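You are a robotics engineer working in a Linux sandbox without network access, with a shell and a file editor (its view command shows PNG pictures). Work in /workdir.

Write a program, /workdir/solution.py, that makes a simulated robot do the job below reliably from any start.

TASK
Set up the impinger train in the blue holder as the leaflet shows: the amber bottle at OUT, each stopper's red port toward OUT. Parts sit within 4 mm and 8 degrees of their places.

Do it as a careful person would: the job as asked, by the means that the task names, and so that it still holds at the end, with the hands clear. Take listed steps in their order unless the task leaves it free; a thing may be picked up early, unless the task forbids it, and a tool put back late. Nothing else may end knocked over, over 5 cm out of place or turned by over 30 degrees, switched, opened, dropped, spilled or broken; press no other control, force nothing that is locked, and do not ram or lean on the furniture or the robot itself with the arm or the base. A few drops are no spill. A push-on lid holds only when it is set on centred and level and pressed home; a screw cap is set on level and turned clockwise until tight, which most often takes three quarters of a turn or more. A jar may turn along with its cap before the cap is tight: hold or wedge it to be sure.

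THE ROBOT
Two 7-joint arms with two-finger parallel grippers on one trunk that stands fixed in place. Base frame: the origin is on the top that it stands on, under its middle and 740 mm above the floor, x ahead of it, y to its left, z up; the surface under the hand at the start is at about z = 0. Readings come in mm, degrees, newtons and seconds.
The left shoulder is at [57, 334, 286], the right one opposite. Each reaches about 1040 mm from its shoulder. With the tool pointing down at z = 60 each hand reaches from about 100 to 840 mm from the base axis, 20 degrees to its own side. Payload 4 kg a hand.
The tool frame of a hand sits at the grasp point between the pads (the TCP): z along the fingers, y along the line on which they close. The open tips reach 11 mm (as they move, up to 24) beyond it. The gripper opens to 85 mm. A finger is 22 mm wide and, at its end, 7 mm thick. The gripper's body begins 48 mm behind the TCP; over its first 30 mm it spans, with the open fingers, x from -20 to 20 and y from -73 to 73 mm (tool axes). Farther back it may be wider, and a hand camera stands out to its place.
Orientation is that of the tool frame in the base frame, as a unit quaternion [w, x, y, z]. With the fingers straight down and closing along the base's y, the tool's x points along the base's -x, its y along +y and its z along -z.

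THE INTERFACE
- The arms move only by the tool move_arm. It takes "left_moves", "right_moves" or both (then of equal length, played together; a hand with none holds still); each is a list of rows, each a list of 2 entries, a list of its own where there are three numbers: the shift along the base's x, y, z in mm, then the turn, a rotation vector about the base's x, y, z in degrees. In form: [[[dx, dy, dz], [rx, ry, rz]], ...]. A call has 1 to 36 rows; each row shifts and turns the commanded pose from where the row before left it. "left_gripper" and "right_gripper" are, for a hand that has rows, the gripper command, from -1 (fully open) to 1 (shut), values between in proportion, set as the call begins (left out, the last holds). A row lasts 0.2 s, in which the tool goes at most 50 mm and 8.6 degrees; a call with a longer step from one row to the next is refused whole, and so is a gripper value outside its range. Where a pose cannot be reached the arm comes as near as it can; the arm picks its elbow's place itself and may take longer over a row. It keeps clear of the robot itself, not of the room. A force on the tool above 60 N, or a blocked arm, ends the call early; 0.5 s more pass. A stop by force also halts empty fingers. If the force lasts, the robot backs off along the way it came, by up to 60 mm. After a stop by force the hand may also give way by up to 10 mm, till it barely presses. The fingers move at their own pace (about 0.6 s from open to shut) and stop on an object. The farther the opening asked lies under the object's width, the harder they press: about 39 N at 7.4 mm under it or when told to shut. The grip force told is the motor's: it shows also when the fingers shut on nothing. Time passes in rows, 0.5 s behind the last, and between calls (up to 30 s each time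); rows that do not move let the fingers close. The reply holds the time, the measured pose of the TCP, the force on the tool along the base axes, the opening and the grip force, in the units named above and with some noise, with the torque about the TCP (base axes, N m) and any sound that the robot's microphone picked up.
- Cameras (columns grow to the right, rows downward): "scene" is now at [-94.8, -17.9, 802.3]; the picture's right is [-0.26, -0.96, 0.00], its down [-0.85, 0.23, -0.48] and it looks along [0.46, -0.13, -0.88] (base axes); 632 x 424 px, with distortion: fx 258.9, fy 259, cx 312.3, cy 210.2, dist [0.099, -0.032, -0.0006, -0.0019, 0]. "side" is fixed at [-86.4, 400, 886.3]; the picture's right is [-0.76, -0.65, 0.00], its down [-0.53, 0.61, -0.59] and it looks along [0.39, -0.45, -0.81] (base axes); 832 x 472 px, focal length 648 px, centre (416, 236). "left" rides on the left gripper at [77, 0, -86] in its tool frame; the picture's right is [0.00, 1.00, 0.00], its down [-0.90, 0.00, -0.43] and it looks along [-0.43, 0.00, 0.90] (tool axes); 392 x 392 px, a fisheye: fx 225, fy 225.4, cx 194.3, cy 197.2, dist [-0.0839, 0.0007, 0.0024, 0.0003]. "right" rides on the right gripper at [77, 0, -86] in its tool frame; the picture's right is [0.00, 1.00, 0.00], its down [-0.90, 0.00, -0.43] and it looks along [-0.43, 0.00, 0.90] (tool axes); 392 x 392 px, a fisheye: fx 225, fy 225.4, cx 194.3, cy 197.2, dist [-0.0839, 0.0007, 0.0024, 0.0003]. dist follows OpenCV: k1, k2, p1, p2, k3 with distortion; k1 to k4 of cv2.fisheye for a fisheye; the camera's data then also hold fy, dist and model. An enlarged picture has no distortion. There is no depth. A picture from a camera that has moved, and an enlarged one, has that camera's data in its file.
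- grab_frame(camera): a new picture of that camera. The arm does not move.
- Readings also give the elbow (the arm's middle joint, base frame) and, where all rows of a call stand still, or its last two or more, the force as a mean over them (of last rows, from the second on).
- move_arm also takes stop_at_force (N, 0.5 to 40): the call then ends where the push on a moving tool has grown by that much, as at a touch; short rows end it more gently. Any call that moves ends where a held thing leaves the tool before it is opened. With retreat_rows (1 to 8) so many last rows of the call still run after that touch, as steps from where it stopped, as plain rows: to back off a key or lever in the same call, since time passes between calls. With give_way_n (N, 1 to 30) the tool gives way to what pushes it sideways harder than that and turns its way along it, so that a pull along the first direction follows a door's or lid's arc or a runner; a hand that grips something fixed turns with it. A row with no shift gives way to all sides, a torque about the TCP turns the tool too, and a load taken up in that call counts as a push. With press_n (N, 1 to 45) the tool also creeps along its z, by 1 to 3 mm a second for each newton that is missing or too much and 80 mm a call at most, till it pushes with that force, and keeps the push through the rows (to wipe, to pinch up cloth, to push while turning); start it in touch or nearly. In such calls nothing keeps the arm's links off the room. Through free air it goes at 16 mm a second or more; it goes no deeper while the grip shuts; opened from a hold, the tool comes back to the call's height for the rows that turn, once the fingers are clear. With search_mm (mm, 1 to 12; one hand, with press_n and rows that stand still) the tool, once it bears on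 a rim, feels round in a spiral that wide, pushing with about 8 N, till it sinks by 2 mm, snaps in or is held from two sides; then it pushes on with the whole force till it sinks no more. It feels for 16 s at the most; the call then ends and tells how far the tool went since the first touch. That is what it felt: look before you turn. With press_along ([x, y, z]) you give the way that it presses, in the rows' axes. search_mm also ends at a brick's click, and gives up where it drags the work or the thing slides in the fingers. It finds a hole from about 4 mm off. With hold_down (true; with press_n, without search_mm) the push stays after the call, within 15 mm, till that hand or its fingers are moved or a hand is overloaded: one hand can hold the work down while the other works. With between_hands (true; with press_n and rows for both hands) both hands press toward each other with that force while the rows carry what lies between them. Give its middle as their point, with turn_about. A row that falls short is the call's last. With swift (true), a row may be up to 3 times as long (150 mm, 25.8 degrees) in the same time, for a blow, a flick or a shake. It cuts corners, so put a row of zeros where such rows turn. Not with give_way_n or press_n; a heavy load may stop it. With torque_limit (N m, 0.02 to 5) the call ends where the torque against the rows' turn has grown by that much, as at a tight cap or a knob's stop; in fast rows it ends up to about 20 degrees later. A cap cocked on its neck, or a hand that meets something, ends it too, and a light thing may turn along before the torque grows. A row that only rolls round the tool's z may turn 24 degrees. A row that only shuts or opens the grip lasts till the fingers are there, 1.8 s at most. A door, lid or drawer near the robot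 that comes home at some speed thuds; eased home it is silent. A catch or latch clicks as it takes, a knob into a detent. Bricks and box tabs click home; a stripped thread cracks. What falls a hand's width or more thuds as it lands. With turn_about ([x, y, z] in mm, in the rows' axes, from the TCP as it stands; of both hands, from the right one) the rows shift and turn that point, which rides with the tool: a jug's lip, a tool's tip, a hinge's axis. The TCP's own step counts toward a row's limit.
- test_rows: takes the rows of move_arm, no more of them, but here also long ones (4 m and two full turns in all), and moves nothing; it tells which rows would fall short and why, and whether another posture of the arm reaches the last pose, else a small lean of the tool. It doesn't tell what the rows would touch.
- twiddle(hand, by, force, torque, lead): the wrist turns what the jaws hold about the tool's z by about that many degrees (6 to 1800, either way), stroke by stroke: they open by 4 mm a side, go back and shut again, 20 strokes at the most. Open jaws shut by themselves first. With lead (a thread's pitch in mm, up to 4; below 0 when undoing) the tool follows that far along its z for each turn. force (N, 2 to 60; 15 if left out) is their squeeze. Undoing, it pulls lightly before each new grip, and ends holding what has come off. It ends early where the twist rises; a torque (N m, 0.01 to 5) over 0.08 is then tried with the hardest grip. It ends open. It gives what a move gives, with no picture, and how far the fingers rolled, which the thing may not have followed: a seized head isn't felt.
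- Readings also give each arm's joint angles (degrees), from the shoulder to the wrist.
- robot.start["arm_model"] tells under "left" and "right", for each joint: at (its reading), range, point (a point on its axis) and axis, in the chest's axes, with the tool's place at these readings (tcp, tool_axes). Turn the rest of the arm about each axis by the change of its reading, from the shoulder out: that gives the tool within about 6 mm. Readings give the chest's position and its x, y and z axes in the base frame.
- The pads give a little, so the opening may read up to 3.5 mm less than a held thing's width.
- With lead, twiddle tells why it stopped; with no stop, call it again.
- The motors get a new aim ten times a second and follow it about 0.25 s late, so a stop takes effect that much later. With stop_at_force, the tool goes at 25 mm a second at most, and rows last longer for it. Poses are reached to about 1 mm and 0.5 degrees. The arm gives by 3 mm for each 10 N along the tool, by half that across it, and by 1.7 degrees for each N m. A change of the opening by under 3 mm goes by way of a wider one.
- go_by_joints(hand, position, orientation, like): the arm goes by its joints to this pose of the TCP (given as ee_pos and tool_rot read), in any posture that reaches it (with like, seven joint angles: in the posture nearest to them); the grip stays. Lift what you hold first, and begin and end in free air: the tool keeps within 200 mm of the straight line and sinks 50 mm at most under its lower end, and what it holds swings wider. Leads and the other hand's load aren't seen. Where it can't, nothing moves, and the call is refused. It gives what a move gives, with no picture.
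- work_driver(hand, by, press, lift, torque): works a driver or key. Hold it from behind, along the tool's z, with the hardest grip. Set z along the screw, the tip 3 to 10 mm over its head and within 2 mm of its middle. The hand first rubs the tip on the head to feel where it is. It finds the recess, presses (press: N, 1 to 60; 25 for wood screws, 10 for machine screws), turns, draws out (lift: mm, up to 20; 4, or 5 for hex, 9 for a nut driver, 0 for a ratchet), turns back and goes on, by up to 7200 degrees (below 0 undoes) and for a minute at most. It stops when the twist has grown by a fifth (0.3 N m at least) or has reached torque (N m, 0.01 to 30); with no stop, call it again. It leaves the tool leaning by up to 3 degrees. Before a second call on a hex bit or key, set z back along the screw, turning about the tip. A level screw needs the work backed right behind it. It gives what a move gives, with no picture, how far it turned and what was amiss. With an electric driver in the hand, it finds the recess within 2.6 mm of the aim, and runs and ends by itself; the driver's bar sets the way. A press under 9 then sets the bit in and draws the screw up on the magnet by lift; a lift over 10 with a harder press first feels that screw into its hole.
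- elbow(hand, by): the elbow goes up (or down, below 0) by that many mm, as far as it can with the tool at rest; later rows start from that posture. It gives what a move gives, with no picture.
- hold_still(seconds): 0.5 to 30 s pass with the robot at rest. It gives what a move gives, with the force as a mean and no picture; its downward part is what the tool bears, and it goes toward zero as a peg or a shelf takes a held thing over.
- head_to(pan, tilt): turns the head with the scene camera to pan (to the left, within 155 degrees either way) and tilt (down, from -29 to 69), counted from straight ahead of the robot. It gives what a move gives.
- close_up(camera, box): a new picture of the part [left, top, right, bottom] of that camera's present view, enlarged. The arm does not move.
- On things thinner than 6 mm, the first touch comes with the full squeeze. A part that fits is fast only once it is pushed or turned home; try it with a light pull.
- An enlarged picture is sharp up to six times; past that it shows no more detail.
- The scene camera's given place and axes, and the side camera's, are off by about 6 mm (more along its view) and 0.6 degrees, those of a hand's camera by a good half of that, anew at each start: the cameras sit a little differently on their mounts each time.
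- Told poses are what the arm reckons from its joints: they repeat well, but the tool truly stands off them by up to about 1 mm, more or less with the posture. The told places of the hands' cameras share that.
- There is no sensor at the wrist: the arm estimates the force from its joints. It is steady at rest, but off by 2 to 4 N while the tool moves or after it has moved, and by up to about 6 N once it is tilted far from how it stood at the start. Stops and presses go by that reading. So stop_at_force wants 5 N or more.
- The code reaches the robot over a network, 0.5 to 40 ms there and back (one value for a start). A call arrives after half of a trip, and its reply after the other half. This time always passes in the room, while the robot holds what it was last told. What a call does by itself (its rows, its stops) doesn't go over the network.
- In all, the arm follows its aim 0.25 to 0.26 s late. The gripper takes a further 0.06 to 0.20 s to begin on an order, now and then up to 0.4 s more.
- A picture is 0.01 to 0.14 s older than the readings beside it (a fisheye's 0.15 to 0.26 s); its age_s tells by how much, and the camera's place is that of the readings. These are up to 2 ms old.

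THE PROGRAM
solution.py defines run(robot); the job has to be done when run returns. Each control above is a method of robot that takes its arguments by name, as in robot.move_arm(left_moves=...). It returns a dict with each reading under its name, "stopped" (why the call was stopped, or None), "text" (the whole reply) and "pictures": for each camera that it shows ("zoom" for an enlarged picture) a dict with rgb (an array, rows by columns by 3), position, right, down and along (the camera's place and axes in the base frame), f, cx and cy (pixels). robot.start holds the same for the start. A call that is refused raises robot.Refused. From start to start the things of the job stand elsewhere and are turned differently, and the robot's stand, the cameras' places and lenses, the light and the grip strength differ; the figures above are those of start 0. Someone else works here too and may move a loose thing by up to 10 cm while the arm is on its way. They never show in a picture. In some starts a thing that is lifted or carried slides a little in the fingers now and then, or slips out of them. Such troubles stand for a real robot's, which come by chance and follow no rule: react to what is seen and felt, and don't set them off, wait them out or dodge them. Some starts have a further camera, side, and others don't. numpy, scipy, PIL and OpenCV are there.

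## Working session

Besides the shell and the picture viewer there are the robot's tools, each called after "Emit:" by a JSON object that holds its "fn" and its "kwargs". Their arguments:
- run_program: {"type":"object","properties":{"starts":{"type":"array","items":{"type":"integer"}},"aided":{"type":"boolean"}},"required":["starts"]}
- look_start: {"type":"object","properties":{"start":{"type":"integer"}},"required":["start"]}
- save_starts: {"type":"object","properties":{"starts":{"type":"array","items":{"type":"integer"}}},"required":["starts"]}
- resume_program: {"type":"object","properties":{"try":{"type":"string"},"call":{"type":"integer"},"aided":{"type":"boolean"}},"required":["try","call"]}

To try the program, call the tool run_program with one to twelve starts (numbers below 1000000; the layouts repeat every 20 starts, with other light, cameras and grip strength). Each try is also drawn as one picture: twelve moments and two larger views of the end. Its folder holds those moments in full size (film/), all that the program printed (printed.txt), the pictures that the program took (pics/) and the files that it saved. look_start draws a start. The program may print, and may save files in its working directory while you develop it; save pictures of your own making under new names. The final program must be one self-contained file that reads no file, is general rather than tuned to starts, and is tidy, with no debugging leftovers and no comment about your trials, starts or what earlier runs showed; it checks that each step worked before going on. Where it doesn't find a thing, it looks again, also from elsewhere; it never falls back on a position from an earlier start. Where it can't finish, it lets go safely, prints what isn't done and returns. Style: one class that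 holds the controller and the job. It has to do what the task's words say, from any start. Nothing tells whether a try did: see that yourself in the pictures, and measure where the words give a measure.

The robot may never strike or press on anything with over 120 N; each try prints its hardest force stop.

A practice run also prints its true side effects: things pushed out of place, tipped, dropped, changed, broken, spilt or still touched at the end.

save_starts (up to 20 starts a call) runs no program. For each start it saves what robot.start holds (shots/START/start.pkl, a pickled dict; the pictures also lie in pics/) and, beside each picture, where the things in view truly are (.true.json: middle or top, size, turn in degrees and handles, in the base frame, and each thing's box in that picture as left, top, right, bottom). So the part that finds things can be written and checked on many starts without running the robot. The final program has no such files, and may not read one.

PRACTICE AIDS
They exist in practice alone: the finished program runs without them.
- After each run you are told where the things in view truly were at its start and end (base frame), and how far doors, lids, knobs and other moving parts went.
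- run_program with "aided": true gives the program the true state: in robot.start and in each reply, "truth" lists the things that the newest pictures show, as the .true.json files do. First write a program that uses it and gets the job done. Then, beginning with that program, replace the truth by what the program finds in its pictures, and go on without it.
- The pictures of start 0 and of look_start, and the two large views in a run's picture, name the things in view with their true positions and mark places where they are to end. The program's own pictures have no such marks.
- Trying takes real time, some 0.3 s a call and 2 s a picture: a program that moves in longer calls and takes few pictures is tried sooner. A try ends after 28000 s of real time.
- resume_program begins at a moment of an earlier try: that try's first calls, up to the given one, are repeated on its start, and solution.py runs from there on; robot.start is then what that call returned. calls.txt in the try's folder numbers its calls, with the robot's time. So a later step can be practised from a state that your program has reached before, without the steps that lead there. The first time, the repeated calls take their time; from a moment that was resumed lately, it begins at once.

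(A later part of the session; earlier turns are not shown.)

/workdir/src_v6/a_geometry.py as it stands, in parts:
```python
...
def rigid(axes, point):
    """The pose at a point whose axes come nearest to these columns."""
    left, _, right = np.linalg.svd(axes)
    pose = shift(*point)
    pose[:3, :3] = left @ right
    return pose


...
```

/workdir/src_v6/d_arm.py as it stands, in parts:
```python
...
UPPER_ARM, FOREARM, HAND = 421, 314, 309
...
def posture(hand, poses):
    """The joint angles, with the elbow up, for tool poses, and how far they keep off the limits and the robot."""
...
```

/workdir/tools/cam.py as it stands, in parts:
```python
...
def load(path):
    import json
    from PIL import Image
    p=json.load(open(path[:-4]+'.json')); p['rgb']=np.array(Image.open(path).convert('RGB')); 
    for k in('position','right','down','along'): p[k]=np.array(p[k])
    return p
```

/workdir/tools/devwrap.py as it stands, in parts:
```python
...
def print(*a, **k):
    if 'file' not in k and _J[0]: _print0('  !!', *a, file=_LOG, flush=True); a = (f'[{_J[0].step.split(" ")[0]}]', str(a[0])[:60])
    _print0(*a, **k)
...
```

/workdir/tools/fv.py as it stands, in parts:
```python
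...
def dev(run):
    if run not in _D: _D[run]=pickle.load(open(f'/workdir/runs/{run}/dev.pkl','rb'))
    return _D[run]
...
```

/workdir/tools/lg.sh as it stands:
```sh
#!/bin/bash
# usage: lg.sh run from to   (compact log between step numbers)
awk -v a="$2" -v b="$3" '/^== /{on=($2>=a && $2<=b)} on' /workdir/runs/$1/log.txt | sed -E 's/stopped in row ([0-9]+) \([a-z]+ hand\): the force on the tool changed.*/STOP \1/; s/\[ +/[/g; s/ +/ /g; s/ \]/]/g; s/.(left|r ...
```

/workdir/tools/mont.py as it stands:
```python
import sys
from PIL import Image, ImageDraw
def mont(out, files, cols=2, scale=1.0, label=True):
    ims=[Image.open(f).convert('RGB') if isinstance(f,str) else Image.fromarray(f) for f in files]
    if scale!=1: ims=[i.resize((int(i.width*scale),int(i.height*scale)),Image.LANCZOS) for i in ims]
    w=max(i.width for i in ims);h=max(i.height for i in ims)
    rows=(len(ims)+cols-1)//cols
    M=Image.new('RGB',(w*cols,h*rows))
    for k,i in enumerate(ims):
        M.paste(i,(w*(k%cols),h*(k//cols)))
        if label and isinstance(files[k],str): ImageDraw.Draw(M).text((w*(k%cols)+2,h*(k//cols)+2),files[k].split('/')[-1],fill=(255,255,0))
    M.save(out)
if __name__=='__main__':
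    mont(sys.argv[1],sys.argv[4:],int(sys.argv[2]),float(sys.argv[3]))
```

```bash
cd /workdir && tools/lg.sh 013_start74 12 13 | cut -c1-260 | head -90
```

```text
== 12 fill glass bend try 1 real 969 cpu 88
258 t578 r 15 [28.3 -281.9 66.1] {g-0.41} -> [293.3 -425.7 249.7] F [-0.7 0.2 -0.5] w 59.8 0.0 
 note #259 glass(176,-382):73 glass(314,-422):68 hose_L(164,-353):41
 take glass bend [314.1 -422 0] right cost 56 lean 10/10 w 12
260 t581 r 7 [29.9 4.5 -163.7] {g0.39} -> [323.2 -420.5 85.7] F [0.2 -0.8 1.1] w 25.8 0.0 
 fit #261 grip glass bend s 0.69 d [-0.2 0.2 0] r [0 0 0.1] c [313.8 -422 20] err [-1.2 -1 0] yaw 8.7/9.0 tilt 0.0/0
262 t584 r 12 [-7.1 -1.1 -39.1] {saf9} -> [316.2 -421 46.9] F [0.1 -1.6 -0.5] w 25.8 0.1 
 fit #263 grip glass bend s 0.73 d [0.2 -0.2 0] r [0 0 0] c [314.1 -422.2 20] err [-0.9 -1.2 0] yaw 8.7/9.0 tilt 0.0/0
264 t586 r 4 [0 0 0] {g0.93} -> [316.3 -421 47] F [0 -1.8 -0.6] w 11.9 25.9 
265 t588 r 6 [0 0 40] -> [316 -421.1 86.9] F [1.1 -0.9 -0.5] w 11.9 25.5 
266 t592 r 21 [-52.4 465.7 118.9] -> [263.5 44.1 205.5] F [1.1 -0.7 1.2] w 11.9 24.8 
 fit #267 check_grip glass bend s 0.70 d [-0.7 -0.6 -0.1] r [-1.8 -0.6 -0.9] c [264.4 46 178.5] err [0.4 0 -0.5] yaw -91.3/-90.0 tilt 1.7/1
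 fit #267 aim fitted s 0.69 d [0.7 1.3 0] r [0 0 -0.8] c [265 33 114] err [0 0 0] yaw -90.8/-90.0 tilt 0.0/0
 fit #267 aim fitted s 0.76 d [1.5 1.3 0] r [0 0 -0.5] c [264.5 -29.4 114] err [-0.5 -0.4 0] yaw -90.9/-91.0 tilt 0.0/0
268 t597 r 18 [0.9 -44.2 -19.8] {saf9} -> [264.9 0.2 185.9] F [0.1 0.3 0.1] w 11.9 26.0 
 fit #269 check_grip glass bend s 0.71 d [-0.9 -0.3 -0.1] r [-1.5 -0.6 -0.6] c [264.6 1.6 158.8] err [-0.4 0.6 -0.2] yaw -90.4/-90.0 tilt 0.4/1
 fit #269 aim fitted s 0.38 d [0.1 -0.6 0] r [0 0 -1.6] c [264.6 32.9 114] err [-0.4 -0.1 0] yaw -92.3/-90.0 tilt 0.0/0
 fit #269 aim fitted s 0.67 d [0.2 -0.1 0] r [0 0 -0.2] c [264.4 -29.6 114] err [-0.6 -0.6 0] yaw -91.1/-91.0 tilt 0.0/0
270 t601 r 23 [0.1 0.2 -31.4] {saf12} -> [265.5 0.4 168.8] F [-0.2 0.1 0.1] w 11.9 25.8 STOP 19
271 t603 r 3 [0 0 0] {g0.53} -> [265.4 0.5 168.8] F [-0.6 0.1 -0.3] w 19.7 0.1 
272 t605 r 7 [1 -6.6 39.4] -> [265.8 -5.8 209] F [0.7 -1.1 -0.5] w 19.7 0.1 
 fit #273 shows_seated glass bend s 0.68 d [0.2 0.9 -0.1] r [-5.6 0.2 1.1] c [264.9 1.3 142] err [-0.1 -0.7 0] yaw -89.8/-90.0 tilt 5.6/0
== 13 fill glass bend try 1 real 1013 cpu 90
274 t608 r 12 [-56.6 -326.1 42.1] {g-0.41} -> [209.3 -333.1 250.5] F [0.7 -0.2 -1.1] w 59.5 0.1 
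 note #275 glass(177,-382):64
 take glass bend [177.1 -381.6 0] left cost 136 lean 16/16 w 12
276 t614 r 24 [90.5 -287.5 169.4] -> [299.6 -619.9 419.6] F [1.6 0.5 -0.2] w 59.5 0.0 
277 t622 l 36 [-110.6 -994.9 -334.2] {g0.39} -> [189.5 -374.4 85.6] F [-0.3 1.9 0.7] w 25.8 0.1 
278 t623 l 1 [0 0 0] {g0.39} -> [189.6 -374.4 86] F [-0.1 1.9 0.8] w 25.8 0.0 
 fit #279 grip glass bend s 0.60 d [0.9 -2.1 0] r [0 0 2] c [175.2 -380.4 20] err [-1.8 -0.4 0] yaw 81.9/82.0 tilt 0.0/0
280 t626 l 13 [-11.3 -4.1 -38.7] {saf9} -> [178.1 -378.1 47] F [1 1.7 1.4] w 25.8 0.0 
 fit #281 grip glass bend s 0.65 d [0.4 -0.8 0] r [0 0 -0.3] c [175.7 -379.6 20] err [-1.3 0.4 0] yaw 81.6/82.0 tilt 0.0/0
282 t627 l 4 [0 0 0] {g0.93} -> [178.1 -378.2 47.2] F [0.9 1.8 1.4] w 11.9 25.8 
283 t629 l 6 [0 0 40] -> [178.4 -378 87.3] F [0.9 1.7 -0.6] w 11.9 26.1 
284 t631 l 30 [81.9 360.7 148.9] -> [178.5 -376.5 190.2] F [0.8 -0.8 0.4] w 11.9 26.3 left hand out of reach, approached as far as the arm can: row 6 (row 6: the arm would meet the other arm; short by 5.0 mm and 2.0 degrees)
285 t632 l 8 [0 0 149.8] -> [179.2 -376.2 189.5] F [0.9 -0.9 1.1] w 11.9 26.8 left hand out of reach, approached as far as the arm can: row 1 (row 1: the arm would meet the other arm; short by 11.0 mm and 0.0 degrees)
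286 t632 l 8 [-3.3 19.7 150.5] -> [179.2 -376.2 189.6] F [0.9 -0.7 1] w 11.9 26.0 left hand out of reach, approached as far as the arm can: row 1 (row 1: the arm would meet the other arm; short by 11.0 mm and 0.0 degrees)
287 t633 l 8 [-6.7 39.4 150.4] -> [179.2 -376.2 189.6] F [0.9 -0.8 1] w 11.9 26.2 left hand out of reach, approached as far as the arm can: row 1 (row 1: the arm would meet the other arm; short by 11.0 mm and 0.0 degrees)
288 t634 l 8 [-10 59.2 150.4] -> [179.2 -376.2 189.6] F [0.9 -0.9 1] w 11.9 26.0 left hand out of reach, approached as far as the arm can: row 1 (row 1: the arm would meet the other arm; short by 12.0 mm and 0.0 degrees)
289 t634 l 9 [-13.3 78.9 150.4] -> [179.2 -376.2 189.6] F [1.1 -0.6 0.9] w 11.9 26.5 left hand out of reach, approached as far as the arm can: row 1 (row 1: the arm would meet the other arm; short by 11.0 mm and 0.0 degrees)
 !! the arm cannot get up
290 t635 l 8 [0 0 80.4] -> [179.2 -376.2 189.6] F [0.9 -0.5 1] w 11.9 25.8 left hand out of reach, approached as far as the arm can: row 1 (row 1: the arm would meet the other arm; short by 6.0 mm and 0.0 degrees)
== 13 fill glass bend try 2 real 1050 cpu 91
291 t636 l 25 [81 358.7 46.5] -> [179.2 -376.2 189.6] F [1 -0.6 1] w 11.9 26.5 left hand out of reach, approached as far as the arm can: row 1 (row 1: the arm would meet the other arm; short by 7.0 mm and 3.0 degrees)
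292 t637 l 8 [0 0 150.4] -> [179.2 -376.2 189.6] F [1 -0.7 1.1] w 11.9 26.4 left hand out of reach, approached as far as the arm can: row 1 (row 1: the arm would meet the other arm; short by 11.0 mm and 0.0 degrees)
293 t637 l 8 [-3.3 19.7 150.4] -> [179.2 -376.2 189.6] F [0.7 -0.8 1.1] w 11.9 26.2 left hand out of reach, approached as far as the arm can: row 1 (row 1: the arm would meet the other arm; short by 11.0 mm and 0.0 degrees)
294 t638 l 8 [-6.7 39.4 150.4] -> [179.2 -376.2 189.6] F [0.8 -0.7 1.1] w 11.9 26.9 left hand out of reach, approached as far as the arm can: row 1 (row 1: the arm would meet the other arm; short by 11.0 mm and 0.0 degrees)
295 t639 l 8 [-10 59.2 150.4] -> [179.2 -376.2 189.6] F [0.9 -0.8 1.2] w 11.9 25.9 left hand out of reach, approached as far as the arm can: row 1 (row 1: the arm would meet the other arm; short by 12.0 mm and 0.0 degrees)
296 t640 l 9 [-13.3 78.9 150.4] -> [179.2 -376.2 189.6] F [1 -0.8 1] w 11.9 26.2 left hand out of reach, approached as far as the arm can: row 1 (row 1: the arm would meet the other arm; short by 11.0 mm and 0.0 degrees)
 !! the arm cannot get up
297 t640 l 8 [0 0 80.4] -> [179.2 -376.2 189.6] F [0.9 -0.8 1.1] w 11.9 26.4 left hand out of reach, approached as far as the arm can: row 1 (row 1: the arm would meet the other arm; short by 6.0 mm and 0.0 degrees)
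== 13 fill glass bend try 3 real 1058 cpu 91
298 t641 l 25 [81 358.7 46.5] -> [179.2 -376.2 189.6] F [0.9 -1 1.1] w 11.9 26.0 left hand out of reach, approached as far as the arm can: row 1 (row 1: the arm would meet the other arm; short by 7.0 mm and 3.0 degrees)
299 t642 l 8 [0 0 150.4] -> [179.2 -376.2 189.6] F [1 -1.1 1] w 11.9 26.2 left hand out of reach, approached as far as the arm can: row 1 (row 1: the arm would meet the other arm; short by 11.0 mm and 0.0 degrees)
300 t642 l 8 [-3.3 19.7 150.4] -> [179.2 -376.2 189.6] F [0.9 -1.2 0.9] w 11.9 26.1 left hand out of reach, approached as far as the arm can: row 1 (row 1: the arm would meet the other arm; short by 11.0 mm and 0.0 degrees)
301 t643 l 8 [-6.7 39.4 150.4] -> [179.2 -376.2 189.6] F [1 -0.9 0.8] w 11.9 26.2 left hand out of reach, approached as far as the arm can: row 1 (row 1: the arm would meet the other arm; short by 11.0 mm and 0.0 degrees)
302 t644 l 8 [-10 59.2 150.4] -> [179.2 -376.2 189.6] F [0.9 -0.9 1] w 11.9 26.6 left hand out of reach, approached as far as the arm can: row 1 (row 1: the arm would meet the other arm; short by 12.0 mm and 0.0 degrees)
303 t645 l 9 [-13.3 78.9 150.4] -> [179.2 -376.2 189.6] F [0.9 -0.8 0.8] w 11.9 26.0 left hand out of reach, approached as far as the arm can: row 1 (row 1: the arm would meet the other arm; short by 11.0 mm and 0.0 degrees)
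 !! the arm cannot get up
304 t645 l 8 [0 0 80.4] -> [179.2 -376.2 189.6] F [0.7 -1 0.8] w 11.9 26.6 left hand out of reach, approached as far as the arm can: row 1 (row 1: the arm would meet the other arm; short by 6.0 mm and 0.0 degrees)
== 13 fill glass bend try 4 real 1066 cpu 91
305 t646 l 25 [81 358.7 46.5] -> [179.2 -376.2 189.6] F [0.9 -1 0.8] w 11.9 25.9 left hand out of reach, approached as far as the arm can: row 1 (row 1: the arm would meet the other arm; short by 7.0 mm and 3.0 degrees)
306 t647 l 8 [0 0 150.4] -> [179.2 -376.2 189.6] F [1 -0.9 0.8] w 11.9 26.6 left hand out of reach, approached as far as the arm can: row 1 (row 1: the arm would meet the other arm; short by 11.0 mm and 0.0 degrees)
307 t648 l 8 [-3.3 19.7 150.4] -> [179.2 -376.2 189.6] F [1 -0.7 0.8] w 11.9 26.2 left hand out of reach, approached as far as the arm can: row 1 (row 1: the arm would meet the other arm; short by 11.0 mm and 0.0 degrees)
308 t648 l 8 [-6.7 39.4 150.4] -> [179.2 -376.2 189.6] F [0.8 -0.7 0.8] w 11.9 26.0 left hand out of reach, approached as far as the arm can: row 1 (row 1: the arm would meet the other arm; short by 11.0 mm and 0.0 degrees)
309 t649 l 8 [-10 59.2 150.4] -> [179.2 -376.2 189.6] F [0.8 -0.8 0.8] w 11.9 26.4 left hand out of reach, approached as far as the arm can: row 1 (row 1: the arm would meet the other arm; short by 12.0 mm and 0.0 degrees)
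310 t650 l 9 [-13.3 78.9 150.4] -> [179.2 -376.2 189.6] F [0.9 -0.7 1] w 11.9 26.3 left hand out of reach, approached as far as the arm can: row 1 (row 1: the arm would meet the other arm; short by 11.0 mm and 0.0 degrees)
 !! the arm cannot get up
311 t650 l 8 [0 0 80.4] -> [179.2 -376.2 189.6] F [0.8 -0.8 0.9] w 11.9 26.2 left hand out of reach, approached as far as the arm can: row 1 (row 1: the arm would meet the other arm; short by 6.0 mm and 0.0 degrees)
== 13 fill glass bend try 5 real 1075 cpu 92
312 t651 l 25 [81 358.7 46.5] -> [179.2 -376.2 189.6] F [0.9 -0.7 0.6] w 11.9 26.1 left hand out of reach, approached as far as the arm can: row 1 (row 1: the arm would meet the other arm; short by 7.0 mm and 3.0 degrees)
313 t652 l 8 [0 0 150.4] -> [179.2 -376.2 189.6] F [0.9 -0.6 0.8] w 11.9 25.9 left hand out of reach, approached as far as the arm can: row 1 (row 1: the arm would meet the other arm; short by 11.0 mm and 0.0 degrees)
314 t653 l 8 [-3.3 19.7 150.4] -> [179.2 -376.2 189.6] F [0.7 -0.6 0.9] w 11.9 26.3 left hand out of reach, approached as far as the arm can: row 1 (row 1: the arm would meet the other arm; short by 11.0 mm and 0.0 degrees)
315 t653 l 8 [-6.7 39.4 150.4] -> [179.2 -376.2 189.6] F [0.7 -0.7 0.8] w 11.9 25.9 left hand out of reach, approached as far as the arm can: row 1 (row 1: the arm would meet the other arm; short by 11.0 mm and 0.0 degrees)
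316 t654 l 8 [-10 59.2 150.4] -> [179.2 -376.2 189.6] F [0.8 -0.7 0.8] w 11.9 26.0 left hand out of reach, approached as far as the arm can: row 1 (row 1: the arm would meet the other arm; short by 12.0 mm and 0.0 degrees)
317 t655 l 9 [-13.3 78.9 150.4] -> [179.2 -376.2 189.6] F [0.6 -0.6 1] w 11.9 26.0 left hand out of reach, approached as far as the arm can: row 1 (row 1: the arm would meet the other arm; short by 11.0 mm and 0.0 degrees)
 !! the arm cannot get up
318 t656 l 8 [0 0 80.4] -> [179.2 -376.2 189.6] F [0.6 -0.6 0.9] w 11.9 26.2 left hand out of reach, approached as far as the arm can: row 1 (row 1: the arm would meet the other arm; short by 6.0 mm and 0.0 degrees)
== 13 fill glass bend try 6 real 1084 cpu 92
319 t656 l 25 [81 358.7 46.5] -> [179.2 -376.2 189.6] F [0.7 -0.7 0.8] w 11.9 26.7 left hand out of reach, approached as far as the arm can: row 1 (row 1: the arm would meet the other arm; short by 7.0 mm and 3.0 degrees)
320 t657 l 8 [0 0 150.4] -> [179.2 -376.2 189.6] F [0.6 -0.8 0.7] w 11.9 26.4 left hand out of reach, approached as far as the arm can: row 1 (row 1: the arm would meet the other arm; short by 11.0 mm and 0.0 degrees)
321 t658 l 8 [-3.3 19.7 150.4] -> [179.2 -376.2 189.6] F [0.7 -0.7 0.6] w 11.9 26.3 left hand out of reach, approached as far as the arm can: row 1 (row 1: the arm would meet the other arm; short by 11.0 mm and 0.0 degrees)
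322 t658 l 8 [-6.7 39.4 150.4] -> [179.2 -376.2 189.6] F [0.8 -0.8 0.6] w 11.9 27.0 left hand out of reach, approached as far as the arm can: row 1 (row 1: the arm would meet the other arm; short by 11.0 mm and 0.0 degrees)
323 t659 l 8 [-10 59.2 150.4] -> [179.2 -376.2 189.6] F [0.5 -0.7 0.6] w 11.9 26.2 left hand out of reach, approached as far as the arm can: row 1 (row 1: the arm would meet the other arm; short by 12.0 mm and 0.0 degrees)
324 t660 l 9 [-13.3 78.9 150.4] -> [179.2 -376.2 189.6] F [0.4 -0.8 0.7] w 11.9 27.1 left hand out of reach, approached as far as the arm can: row 1 (row 1: the arm would meet the other arm; short by 11.0 mm and 0.0 degrees)
 !! the arm cannot get up
325 t661 l 8 [0 0 80.4] -> [179.2 -376.2 189.6] F [0.3 -0.7 0.6] w 11.9 26.1 left hand out of reach, approached as far as the arm can: row 1 (row 1: the arm would meet the other arm; short by 6.0 mm and 0.0 degrees)
== 13 fill glass bend try 7 real 1094 cpu 92
326 t661 l 25 [81 358.7 46.5] -> [179.2 -376.2 189.6] F [0.4 -0.8 0.5] w 11.9 26.1 left hand out of reach, approached as far as the arm can: row 1 (row 1: the arm would meet the other arm; short by 7.0 mm and 3.0 degrees)
327 t662 l 8 [0 0 150.4] -> [179.2 -376.2 189.6] F [0.4 -0.7 0.6] w 11.9 26.2 left hand out of reach, approached as far as the arm can: row 1 (row 1: the arm would meet the other arm; short by 11.0 mm and 0.0 degrees)
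```

```bash
cd /workdir && tools/lg.sh 013_start76 56 56 | cut -c1-260 | head -40; tools/lg.sh 013_start76 16 16 | cut -c1-260 | head -90
```

```text
== 56 move_aside hose barb try 0 real 308 cpu 52
 room? hose barb [362.1 -37.7 0] later True None cost inf
 room? hose barb [362.1 -37.7 0] later False left cost 132
58 t126 l 13 [-182.7 -372 -66.4] {g-0.41} -> [341.5 -40.3 245.2] F [0 -0.1 0.6] w 60.4 0.1 
 note #59 glass(438,-109):70 clear(400,9):67 hose(361,-38):45 hose_L(250,-183):41 inlet_L(395,-142):32
 take hose barb [360.9 -37.7 0] left cost 117 lean 0/0 w 16
60 t135 l 31 [18.9 2.5 -165.5] {g0.29} -> [360.3 -37.9 80] F [-0.2 0.1 2.3] w 30.4 0.1 
 fit #61 grip hose barb s 0.40 d [-0.3 -0.8 0] r [0 0 5.9] c [361.7 -37.5 23] yaw 36.6 tilt 0.0
62 t139 l 13 [1 0.3 -40] {saf9} -> [361.6 -37.7 40.6] F [0.3 0.4 1.8] w 30.4 0.1 
 fit #63 grip hose barb s 0.46 d [0.2 0.1 0] r [0 0 0] c [361.5 -37.5 23] yaw 36.7 tilt 0.0
64 t140 l 4 [0 0 0] {g0.84} -> [361.5 -37.7 40.6] F [0.7 0.2 2.1] w 16.0 25.9 
65 t142 l 6 [0 0 40] -> [361.7 -37.6 80.5] F [-1.1 0.5 -0.6] w 6.8 0.1 
 !! the hose barb left the fingers
66 t143 l 3 [0 0 0] {g0.65} -> [361.7 -37.6 80.5] F [-1.3 0.5 -0.8] w 14.8 0.1 
67 t146 l 12 [0 0 130] -> [361.4 -37.7 211] F [-0.2 0.9 -0.8] w 14.8 0.0 
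== 16 fill hose barb try 1 real 1363 cpu 174
343 t811 l 6 [40.1 -32.2 36.7] {g-0.41} -> [356.1 -41.5 239.2] F [0.1 -0.5 0.5] w 60.4 0.0 
 note #344 hose_L(375,-77):53
 take hose barb [375.4 -77 7.8] None cost inf None
 !! the fingers cannot get at the hose barb
345 t812 l 3 [0 0 0] {g-0.61} -> [356.1 -41.3 239.4] F [-0.6 -0.9 0.2] w 68.4 0.0 
346 t814 l 5 [0 0 30.3] -> [356.4 -41.4 270.6] F [-0.1 -0.8 -0.5] w 68.4 0.1 
== 16 fill hose barb try 2 real 1370 cpu 174
347 t815 l 3 [0.2 0.6 -30.1] {g-0.41} -> [356.3 -40.2 240] F [0.1 -0.2 1.3] w 60.4 0.2 
 note #348 hose_L(375,-77):53
 take hose barb [375.5 -76.9 7.8] None cost inf None
 !! the fingers cannot get at the hose barb
349 t817 l 3 [0 0 0] {g-0.61} -> [356.3 -40.2 240.1] F [-0.3 -0.9 1.2] w 68.4 0.1 
350 t818 l 5 [0 0 29.9] -> [356 -41 270.5] F [0.6 -1.9 -0.5] w 68.4 0.1 
== 16 fill hose barb try 3 real 1376 cpu 175
351 t820 l 3 [0.2 -0.1 -30] {g-0.41} -> [356.6 -41.1 239.7] F [-0.1 -0.7 2.1] w 60.4 0.0 
 note #352 hose_L(375,-77):51
 take hose barb [375.1 -76.9 7.8] None cost inf None
 !! the fingers cannot get at the hose barb
353 t822 l 3 [0 0 0] {g-0.61} -> [356.6 -41.1 239.8] F [-0.2 -0.5 1.3] w 68.4 0.0 
354 t823 l 5 [0 0 30.1] -> [356.5 -41.2 270] F [-0.6 0 -0.3] w 68.4 0.0 
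== 16 fill hose barb try 4 real 1382 cpu 176
355 t829 l 26 [-348.5 510 42] {g-1.0} -> [8 468.9 312.2] F [-0.2 -1.1 0.8] w 85.2 0.1 
 note #356 
357 t831 l 10 [249.1 -39 -0.1] {g-1.0} -> [257.2 429.8 311.8] F [0.2 0.1 1.2] w 85.2 0.0 
 note #358 
359 t834 l 8 [213.4 4.2 0.1] {g-1.0} -> [471.1 434.4 311.6] F [0.3 -0.3 1.1] w 85.2 0.1 
 note #360 
361 t836 l 8 [-0.1 -210.2 0.1] {g-1.0} -> [470.5 223.6 312] F [-0.4 -0.6 1] w 85.2 0.2 
 note #362 
363 t839 l 8 [-213.4 4.3 0] {g-1.0} -> [257.1 228.9 312.2] F [0.4 -2.6 1.3] w 85.2 0.1 
 note #364 
365 t840 l 4 [0 0 27.9] -> [257.4 228.9 339.8] F [-1 -0.6 -0.3] w 85.2 0.0 
366 t846 l go_b 0 -> [433.4 138 399.8] F [-0.3 -0.7 -0.2] w 85.2 0.0 
367 t850 l 15 [-425.4 51 -87.8] {g-1.0} -> [7.8 188.9 311.6] F [0.8 -1.4 1.5] w 85.2 0.2 
 note #368 
369 t854 l 18 [52 -50 0.1] {g-1.0} -> [59.8 138.8 311.6] F [-0.5 0 1.8] w 85.2 0.1 
 note #370 
371 t857 l 9 [204.2 -123.2 0.1] {g-1.0} -> [264.5 15.8 312.4] F [-0.9 -0.5 0.7] w 85.2 0.1 
 note #372 hose_L(375,-77):55
373 t860 l 8 [209.9 -4.6 -0.1] {g-1.0} -> [474.2 11.6 311.9] F [-0.4 -0.9 0] w 85.2 0.1 
 note #374 hose_L(378,-76):41
375 t864 l 20 [-174.2 608.7 108] -> [299.8 619.6 420] F [-1.2 -0.2 0.7] w 85.2 0.0 
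376 t868 r 14 [170.7 394.6 -107.2] {g-1.0} -> [469.8 -225.7 311.8] F [0.1 0.7 0.9] w 85.2 0.1 
 note #377 hose_L(375,-74):39
378 t870 r 8 [-213.2 -4.2 0.1] {g-1.0} -> [256.2 -230.2 312.1] F [0.3 0.4 0.3] w 85.2 0.2 
 note #379 hose_L(374,-74):43
380 t873 r 10 [-248.8 39.1 0] {g-1.0} -> [8.4 -191.2 311.5] F [0 1.1 0] w 85.2 0.1 
 note #381 
382 t877 r 17 [-0.1 -279.9 0.2] {g-1.0} -> [8 -471.6 311.4] F [2.5 2.1 0.2] w 85.2 0.0 
 note #383 
384 t880 r 10 [249.2 39.4 0.2] {g-1.0} -> [257.6 -431.3 311.6] F [-0.5 0 -1] w 85.2 0.1 
 note #385 
386 t882 r 8 [213.3 -4.3 0.1] {g-1.0} -> [471 -436 311.5] F [0.6 0.3 0] w 85.2 0.0 
 note #387 
388 t884 r 8 [3.4 -212.8 0.2] {g-1.0} -> [473.5 -650 311.6] F [0.7 3.4 0.5] w 85.2 0.0 
 note #389 
390 t886 r 8 [-209.9 4.9 0.1] {g-1.0} -> [263.5 -644.6 311.9] F [-0.2 -0.9 -1.1] w 85.2 0.1 
 note #391 
392 t888 r 8 [-203.9 3.3 0] {g-1.0} -> [59.9 -640.4 311.5] F [1 -0.1 -0.2] w 85.2 0.0 
 note #393 
MAP hose_L(374,-74):43
FIX [([316.3, -111.0, 0.0], -90.0), ([513.4, -202.0, -0.0], -85.7), ([348.0, -334.7, 0.0], -89.5), ([316.2, -108.1, 0.0], -89.5), ([346.6, 259.5, 0.0], 179.9)]
394 t894 r 23 [293.4 574.4 -71.7] {g-0.41} -> [353.1 -66.1 240] F [-0.4 -0.7 -0.1] w 60.4 0.0 
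 note #395 hose_L(364,-31):42
 take hose barb [363.5 -31.1 7.8] left cost 1143 lean 30/90 w 16
396 t898 r 19 [-53.3 -553.7 179.9] -> [300.2 -620.2 420.2] F [0.3 0.6 -1.1] w 60.4 0.1 
397 t905 l 29 [98.1 -662.2 -354.4] {g0.29} -> [398.5 -43 65.5] F [-0.5 0.2 1.9] w 30.4 0.1 
 fit #398 grip hose barb s 0.63 d [4.7 -3.8 -2] r [30.1 -1.7 1.4] c [368.4 -58.6 5.8] yaw 16.7 tilt 88.0
399 t909 l 14 [-21.7 -10.7 -36.6] {saf9} -> [377.8 -53.7 31.2] F [1.5 2.2 6.1] w 30.4 0.0 
 fit #400 grip hose barb s 0.59 d [0.1 -0.2 0] r [0.3 0 -0.3] c [368.3 -58.8 5.8] yaw 16.4 tilt 88.0
401 t910 l 3 [-1.6 0 -2] {saf9} -> [377.7 -53.4 31.1] F [3 0.6 7.6] w 30.4 0.1 
402 t912 l 4 [0 0 0] {g0.84} -> [375.4 -53.7 27.9] F [-0.8 0.6 5.8] w 15.6 25.5 
403 t913 l 6 [0 0 40] -> [374.9 -53.4 67.7] F [0.2 0.7 -0.8] w 15.6 25.3 
 set down [426.4 70.4 7.8] up [0 -1 0]
404 t920 l 18 [51.1 102.8 -6.6] -> [425.7 48.9 60.6] F [0.9 -0.9 2.4] w 15.6 25.5 
 fit #405 check_grip hose barb s 0.51 d [2.8 1.1 0] r [0.1 -0.5 0.8] c [426.9 47 34.4] yaw -0.5 tilt 89.4
 fit #405 recheck hose barb s 0.51 d [2.8 1.1 0] r [0.1 -0.5 0.8] c [426.9 47 34.4] yaw -0.5 tilt 89.4
406 t922 l 9 [-0.6 -0.1 -23] {saf9} -> [425.8 48.7 37.9] F [0.8 -0.8 2.1] w 15.6 24.9 
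407 t925 l 12 [0 0 -12] {saf6} -> [425.7 48.9 31.5] F [0.3 0.1 2.8] w 15.6 25.1 STOP 10
408 t926 l 3 [0 0 0] {g0.44} -> [425.7 48.9 31.4] F [0.6 -0.5 1.4] w 23.6 0.1 
409 t928 l 7 [0.5 0.1 40] -> [426.3 49.4 71.4] F [0.7 0.1 0.1] w 23.6 0.1 
== 16 fill hose barb try 5 real 1498 cpu 183
410 t934 l 25 [-126.2 570.9 348.6] -> [299.8 619.8 419.5] F [0.8 0.2 1.5] w 23.6 0.0 
411 t938 r 21 [125.9 649 -180] {g-0.41} -> [426.2 29.1 239.6] F [0.1 1.1 -0.1] w 60.4 0.0 
 note #412 hose_L(431,32):51
 take hose barb [430.9 32.1 7.8] left cost 417 lean 54/37 w 16
413 t944 r 21 [-126.3 -649 180] -> [300 -620.1 420.1] F [1.1 0.4 1.4] w 60.4 0.1 
414 t949 l 25 [139.6 -515.9 -369.7] {g0.29} -> [438.8 103.3 49.9] F [-0.7 1.8 -0.4] w 29.6 0.1 
 fit #415 grip hose barb s 0.56 d [-2.5 -0.4 0] r [2.3 0 -0.1] c [431.1 52.6 7.8] yaw -179.7 tilt 90.0
```

```bash
cd /workdir && tools/lg.sh 013_start76 16 36 | cut -c1-220 | sed -n '88,125p'; tools/lg.sh 013_start76 36 36 | cut -c1-200; cat tools/fv.py | head -40
```

```text
413 t944 r 21 [-126.3 -649 180] -> [300 -620.1 420.1] F [1.1 0.4 1.4] w 60.4 0.1 
414 t949 l 25 [139.6 -515.9 -369.7] {g0.29} -> [438.8 103.3 49.9] F [-0.7 1.8 -0.4] w 29.6 0.1 
 fit #415 grip hose barb s 0.56 d [-2.5 -0.4 0] r [2.3 0 -0.1] c [431.1 52.6 7.8] yaw -179.7 tilt 90.0
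416 t953 l 14 [-5.3 -34.4 -23.3] {saf9} -> [434.1 69.8 27.6] F [-0.9 2.6 1.2] w 29.6 0.0 
 fit #417 grip hose barb s 0.57 d [-0.8 0.1 0] r [0.4 0 -0.6] c [431 51.9 7.8] yaw 179.8 tilt 90.0
418 t954 l 2 [0.1 -0.9 -0.4] {saf9} -> [434.1 69.7 27.6] F [-1 3.4 2.8] w 29.6 0.1 
419 t955 l 4 [0 0 0] {g0.84} -> [434.2 68.7 26.8] F [-1.3 0.8 -0.2] w 16.0 24.1 
420 t957 l 6 [0 0 40] -> [434.5 68.1 66.8] F [0.7 1.3 -2.2] w 16.0 24.4 
421 t963 l 29 [-118.2 -310.2 132.1] -> [315.9 -241.8 198.7] F [0.3 0.7 -0.5] w 16.0 24.7 
 fit #422 check_grip hose barb s 0.47 d [0 0 -1.5] r [-0.4 0.1 0.4] c [315.2 -260.8 180.2] yaw -89.6 tilt 0.6
 fit #422 recheck hose barb s 0.49 d [-0.4 0 -1.9] r [-0.2 13.3 0.3] c [315.2 -260 179.9] yaw -89.7 tilt 13.6
 fit #422 aim fitted s 0.64 d [-1.1 0.2 0] r [0 0 0.9] c [316.8 -205.3 114] err [0.8 -2.3 0] yaw -91.9/-91.0 tilt 0.0/0
423 t968 l 18 [1.6 46.9 -18.4] {saf9} -> [318 -194.5 180.2] F [-1.3 0.5 0] w 16.0 24.3 
 fit #424 check_grip hose barb s 0.44 d [0.1 0.4 1.2] r [-0.8 0 0.9] c [317.7 -213.7 164.5] yaw -89.3 tilt 0.5
 fit #424 recheck hose barb s 0.50 d [-0.1 0.5 1] r [-1.3 -9.3 1.5] c [317.7 -213.8 164.4] yaw -88.7 tilt 9.3
 fit #424 aim fitted s 0.64 d [0.1 0 0] r [0 0 0.3] c [316.8 -205.3 114] err [0.8 -2.3 0] yaw -91.6/-91.0 tilt 0.0/0
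425 t973 l 24 [-0.5 0 -34.2] {saf12} -> [317.2 -195.4 164.2] F [0 0.8 0.1] w 16.0 24.2 STOP 20
426 t975 l 3 [0 0 0] {g0.44} -> [317.6 -194.5 163.7] F [0.4 0.2 -0.1] w 23.6 0.1 
427 t977 l 7 [0.7 24.4 31.7] -> [318.1 -170.3 195.8] F [0 -0.2 -1.1] w 23.6 0.1 
 fit #428 shows_seated hose barb s 0.69 d [0.1 -4.7 0.4] r [-6.6 0.1 0.6] c [316.9 -218.3 145.4] yaw -89.7 tilt 6.6
429 t982 l 22 [-12.7 160 31.2] {g-1.0} -> [305.1 -10.5 227.9] F [0.9 -2.3 0.8] w 85.2 0.0 
== 24 inspect stopper try 1 real 1565 cpu 186
 fit #430 shows_seated fitted s 0.63 d [0.6 0.4 0] r [0 0 -0.2] c [317.3 -18 114] err [1.3 -1 0] yaw -91.0/-90.0 tilt 0.0/0
431 t987 l 21 [-5.3 630.6 192.7] -> [299.7 619.7 420] F [0.9 -0.9 0.2] w 85.2 0.1 
432 t991 r 18 [0.4 520.6 -193.2] {g-1.0} -> [299.8 -99.8 226.7] F [-1 -0.7 -0.4] w 85.2 0.1 
== 25 inspect stopper try 2 real 1573 cpu 186
 fit #433 shows_seated fitted s 0.64 d [-0.8 2.4 0] r [0 0 -0.5] c [315.9 -78.4 114] err [0.9 0.6 0] yaw -91.9/-91.0 tilt 0.0/0
434 t993 r 4 [0.8 -63.4 0.1] {g-1.0} -> [301 -163.6 226.6] F [0 1.3 0.5] w 85.2 0.0 
== 26 inspect stopper try 1 real 1575 cpu 186
 fit #435 shows_seated fitted s 0.69 d [0.4 -0.3 0] r [0 0 0.3] c [316.4 -140.2 114] err [0.4 1.8 0] yaw -90.8/-91.0 tilt 0.0/0
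436 t994 r 4 [-2.6 -58.8 0.1] {g-1.0} -> [298.5 -221.7 226.8] F [-0.3 0.8 -0.2] w 85.2 0.1 
== 27 inspect stopper try 1 real 1578 cpu 187
 fit #437 shows_seated fitted s 0.64 d [-0.9 1.5 0] r [0 0 -0.5] c [316.1 -202.1 114] err [0.1 0.9 0] yaw -92.1/-91.0 tilt 0.0/0
438 t997 r 7 [3.4 160.1 0.1] {g-1.0} -> [301.5 -61.5 226.9] F [0.3 1 0.6] w 85.2 0.1 
== 32 inspect glass bend try 1 real 1581 cpu 187
 fit #439 shows_seated glass bend s 0.63 d [-1.1 2.3 -0.1] r [-0.9 -0.9 1.2] c [315.7 -46.1 141.9] err [0.7 1.9 -0.1] yaw 88.6/-92.0 tilt 1.3/0
440 t999 r 4 [-1 -60.9 0] {g-1.0} -> [300.9 -122.6 226.6] F [1 1.9 -0.1] w 85.2 0.0 
== 33 inspect glass bend try 1 real 1584 cpu 188
== 36 inspect hose barb try 5 real 1596 cpu 190
 fit #447 shows_seated hose barb s 0.66 d [-0.6 -0.2 0] r [-0.5 1.1 0.7] c [315.5 -210.7 145] yaw -89.0 tilt 1.2
448 t1010 r 14 [1.5 -393.3 192.8] -> [299.9 -620.3 419.6] F [0 0.1 0.8] w 85.2 0.0 
 !! the train is set up
END real 1600 cpu 190
exec(open('tools/dev.py').read())
from PIL import Image
FORMS={k.name:k.form for k in KINDS}; FORMS['head']=TUBE_HEAD; FORMS['holder']=HOLDER.form; FORMS['fitted']=FITTED.form; KN={k.name:k for k in KINDS}
_D={}
def dev(run):
    if run not in _D: _D[run]=pickle.load(open(f'/workdir/runs/{run}/dev.pkl','rb'))
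    return _D[run]
_Z={}
def rgbof(run,n):
    if run not in _Z: _Z[run]=dict(zip([c[0] for c in dev(run)['calls'] if c[1]=='close_up'],sorted(glob.glob(f'/workdir/runs/{run}/pics/*_zoom.png'),key=lambda f:int(f.split('/')[-1].split('_')[0]))))
    return np.array(Image.open(_Z[run][n]).convert('RGB'))
def fits(run,n): return [f for f in dev(run)['fits'] if f['n'][-1]==n]
def picof(run,n):
    f=fits(run,n)[0]; p=picture(rgbof(run,n),*f['cams'][-1]); return p
OFF=1
def screen_of(f,extra=()):
    def hides(points,eye):
        c=behind_fingers(f['tool'],f['width'],points,eye)
        for name,pose in extra: c|=hidden(KN[name].form.opaque,apply(inverse(pose),points),apply(inverse(pose),eye))
        return c
    return hides
def show(run,n,scale=1.25,draw=True):
    pic=picof(run,n); F=fits(run,n)
    if F[0]['name']=='note': return drawfit(pic,[(FORMS[a],p) for a,p,s in F[0]['finds']]*draw,scale,2.5,text=f'{n}')
    return drawfit(pic,[(FORMS[f['name']],f['pose']) for f in F]*draw,scale,1.5,screen_of(F[0]),.8,f'{n} '+' '.join(f"{f['score']:.2f}" for f in F))
if __name__=='__main__':
    ims=[]; draw=True
    for a in sys.argv[1:]:
        if a=='raw': draw=False
        elif '_' in a: run=a
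        else: ims.append(show(run,int(a),draw=draw))
    mont('tmp/a.png',ims,4)
```

```bash
cd /workdir && python3 tools/fv.py 013_start76 59 61 63 344 395 398 400 412 415
```

```text
(no output)
```

View /workdir/tmp/a.png

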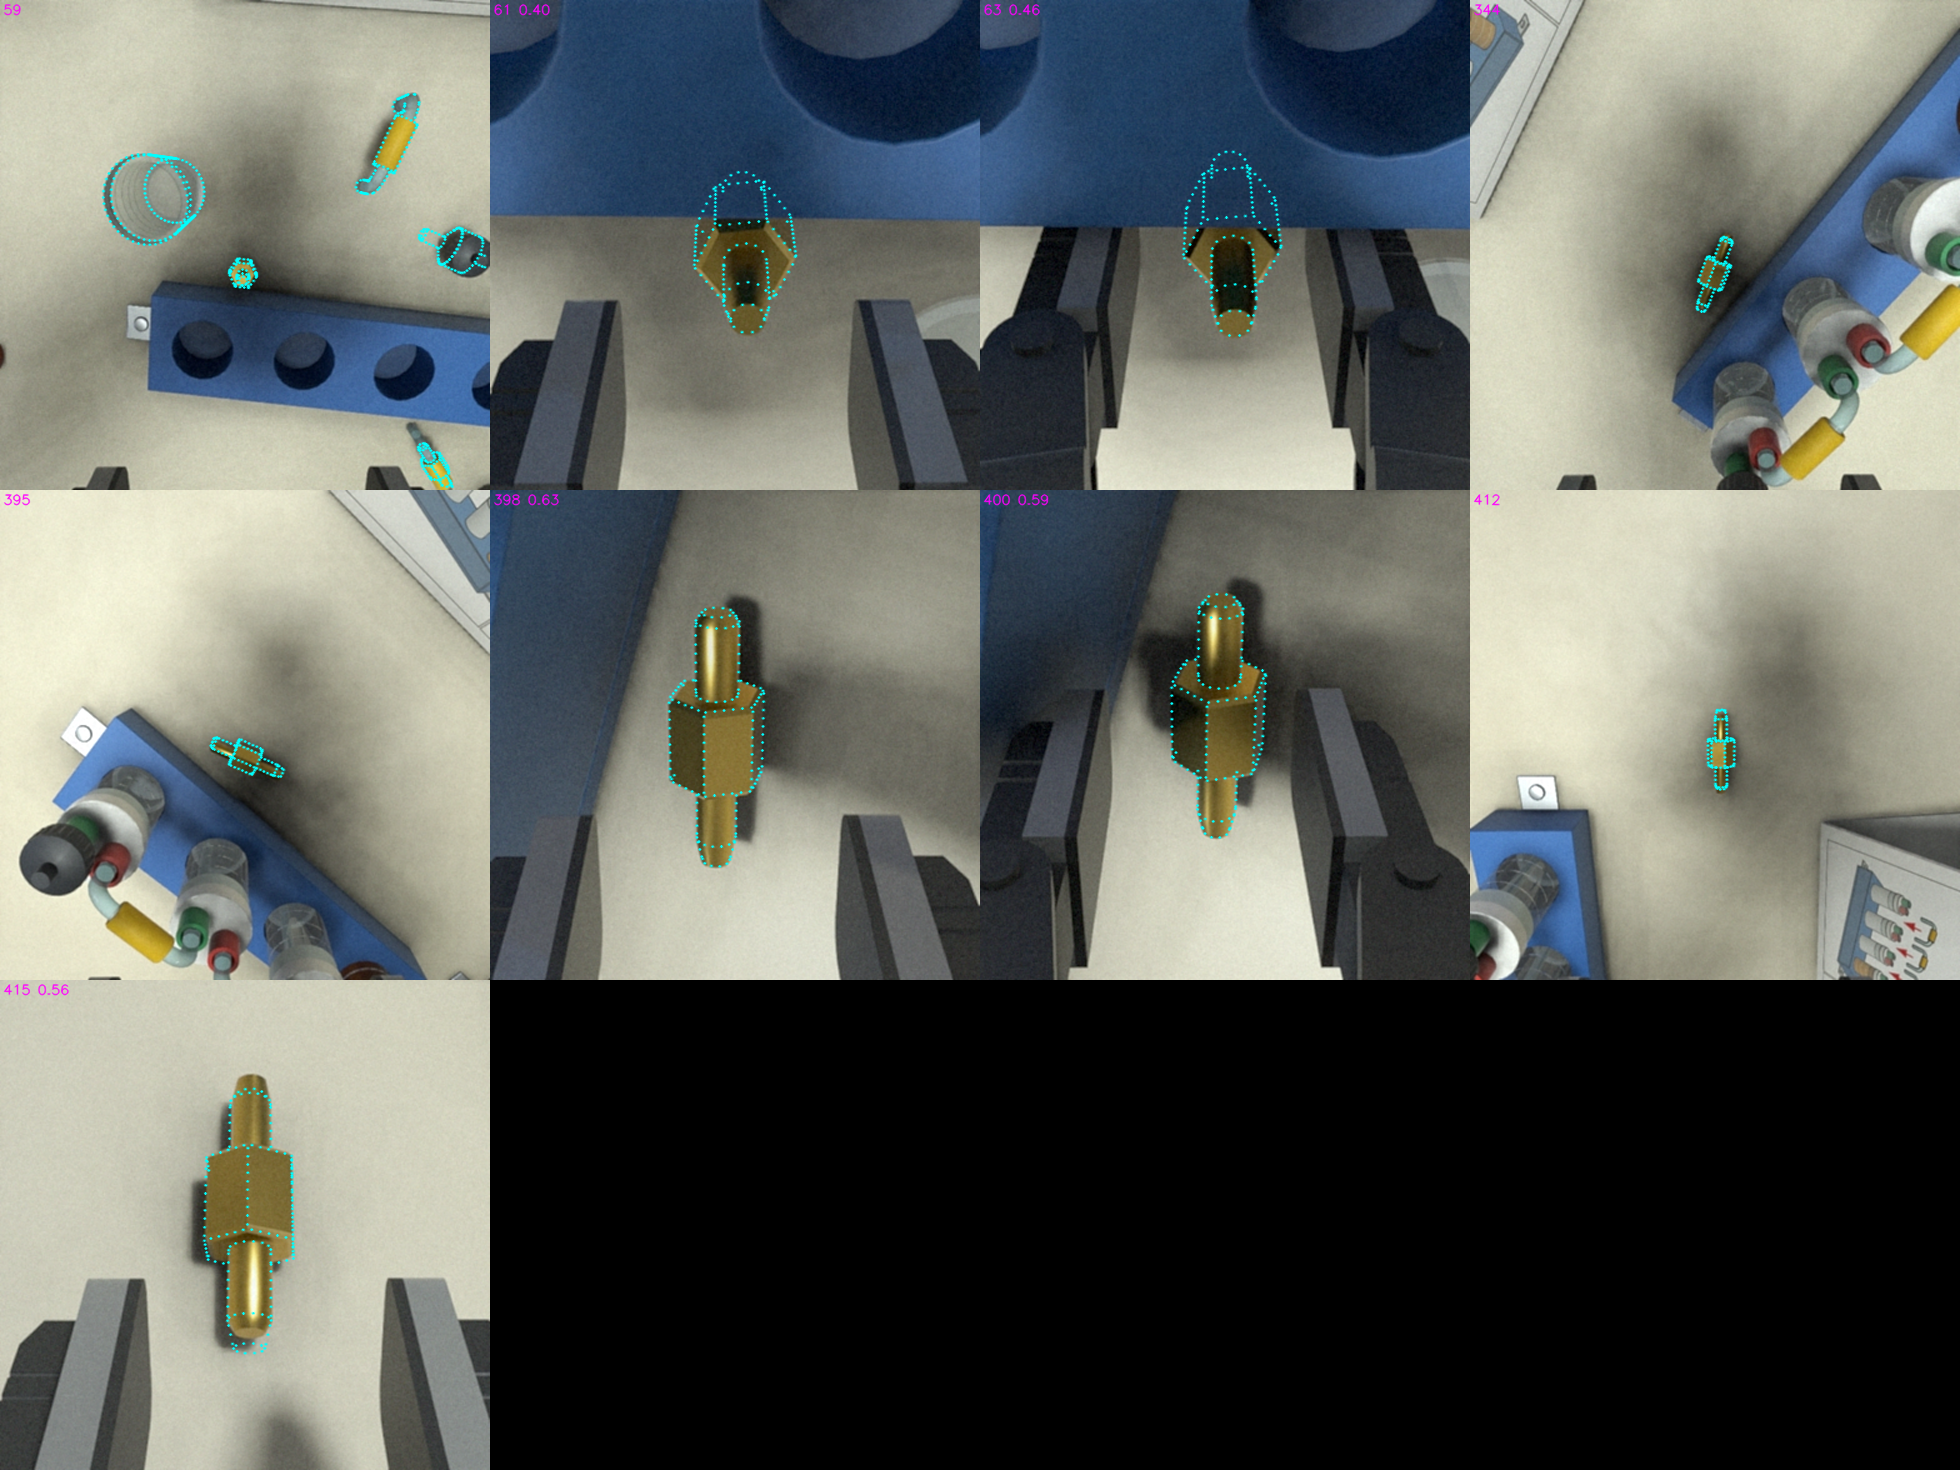

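```bash
cd /workdir && python3 tools/fv.py raw 013_start76 422 424 428 447 && cat > tmp/q.py <<'EOF'
exec(open('tools/dev.py').read())
D=pickle.load(open('runs/013_start74/dev.pkl','rb'))
for n,c,k,r in D['calls']:
    if n in (276,277,283,284):
        print(n,{a:b for a,b in r.items() if a.startswith(('left','right')) and any(x in a for x in('ee_pos','elbow','rot','joint'))})
        T=rigid(Rotation.from_quat(np.roll(r['left_tool_rot'],-1)).as_matrix(),r['left_ee_pos'])
        print('  wrist',T[:3,3]-HAND*T[:3,2],'x',T[:3,0],'posture',posture('left',T))
EOF
python3 tmp/q.py
```

```text
276 {'left_ee_pos': [300.2, 620.5, 419.7], 'left_tool_rot': [0.001, 0.939, -0.344, 0.001], 'left_joint angles': [-55.1, 9.0, -5.4, 76.0, 0.7, 95.2, 90.0], 'left_elbow': [93.1, 387.1, 701.9], 'right_ee_pos': [299.6, -619.9, 419.6], 'right_tool_rot': [-0.002, 0.939, 0.343, 0.002], 'right_joint angles': [81.2, -46.6, 63.3, 77.8, 46.9, 117.5, 39.2], 'right_elbow': [22.9, -630.0, 578.8], "right joints allow a turn about the tool's z of": [260.0, -130.0]}
  wrist [299.83 621.29 728.7 ] x [ 0.76 -0.65  0.  ] posture (array([ 50.53,   8.81,   0.  ,  76.32,  -0.15,  94.94, -90.76]), np.float64(15.058955012078414))
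277 {'left_ee_pos': [189.5, -374.4, 85.6], 'left_tool_rot': [-0.026, 0.755, 0.642, -0.134], 'left_joint angles': [72.3, 66.8, -2.4, 35.9, -13.6, 74.3, -150.6], 'left_elbow': [183.1, -37.0, 451.9], 'right_ee_pos': [299.6, -619.9, 419.6], 'right_tool_rot': [-0.002, 0.939, 0.343, 0.002], 'right_joint angles': [81.2, -46.6, 63.3, 77.8, 46.9, 117.5, 39.2], 'right_elbow': [22.9, -630.0, 578.8], "left joints allow a turn about the tool's z of": [340.0, -30.0]}
  wrist [ 262.28 -333.4   383.09] x [ 0.14  0.98 -0.17] posture (array([-73.04,  66.85,   0.  ,  35.74, -15.9 ,  74.54, 149.92]), np.float64(10.083024643393458))
283 {'left_ee_pos': [178.4, -378.0, 87.3], 'left_tool_rot': [-0.023, 0.742, 0.657, -0.134], 'left_joint angles': [73.0, 66.1, -3.7, 37.1, -12.2, 72.7, -154.1], 'left_elbow': [178.0, -35.9, 456.8], 'right_ee_pos': [299.6, -619.9, 419.6], 'right_tool_rot': [-0.002, 0.939, 0.343, 0.002], 'right_joint angles': [81.2, -46.6, 63.3, 77.8, 46.9, 117.5, 39.2], 'right_elbow': [22.9, -630.0, 578.8], "left joints allow a turn about the tool's z of": [250.0, -20.0]}
  wrist [ 249.14 -334.17  384.88] x [ 0.1   0.98 -0.17] posture (array([-74.1 ,  66.09,   0.  ,  37.11, -15.71,  73.04, 153.04]), np.float64(6.964414771753923))
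284 {'left_ee_pos': [178.5, -376.5, 190.2], 'left_tool_rot': [-0.02, 0.747, 0.652, -0.131], 'left_joint angles': [73.6, 62.9, -2.8, 25.2, -12.0, 87.3, -156.9], 'left_elbow': [171.0, -27.9, 478.1], 'right_ee_pos': [299.7, -619.9, 419.6], 'right_tool_rot': [-0.002, 0.939, 0.343, 0.002], 'right_joint angles': [81.2, -46.6, 63.3, 77.8, 46.9, 117.5, 39.2], 'right_elbow': [22.9, -630.0, 578.8], "left joints allow a turn about the tool's z of": [210.0, -20.0]}
  wrist [ 246.99 -332.98  488.35] x [ 0.12  0.98 -0.17] posture (array([-74.25,  62.98,   0.  ,  25.  , -14.58,  87.63, 156.44]), np.float64(3.5645577026206468))
```

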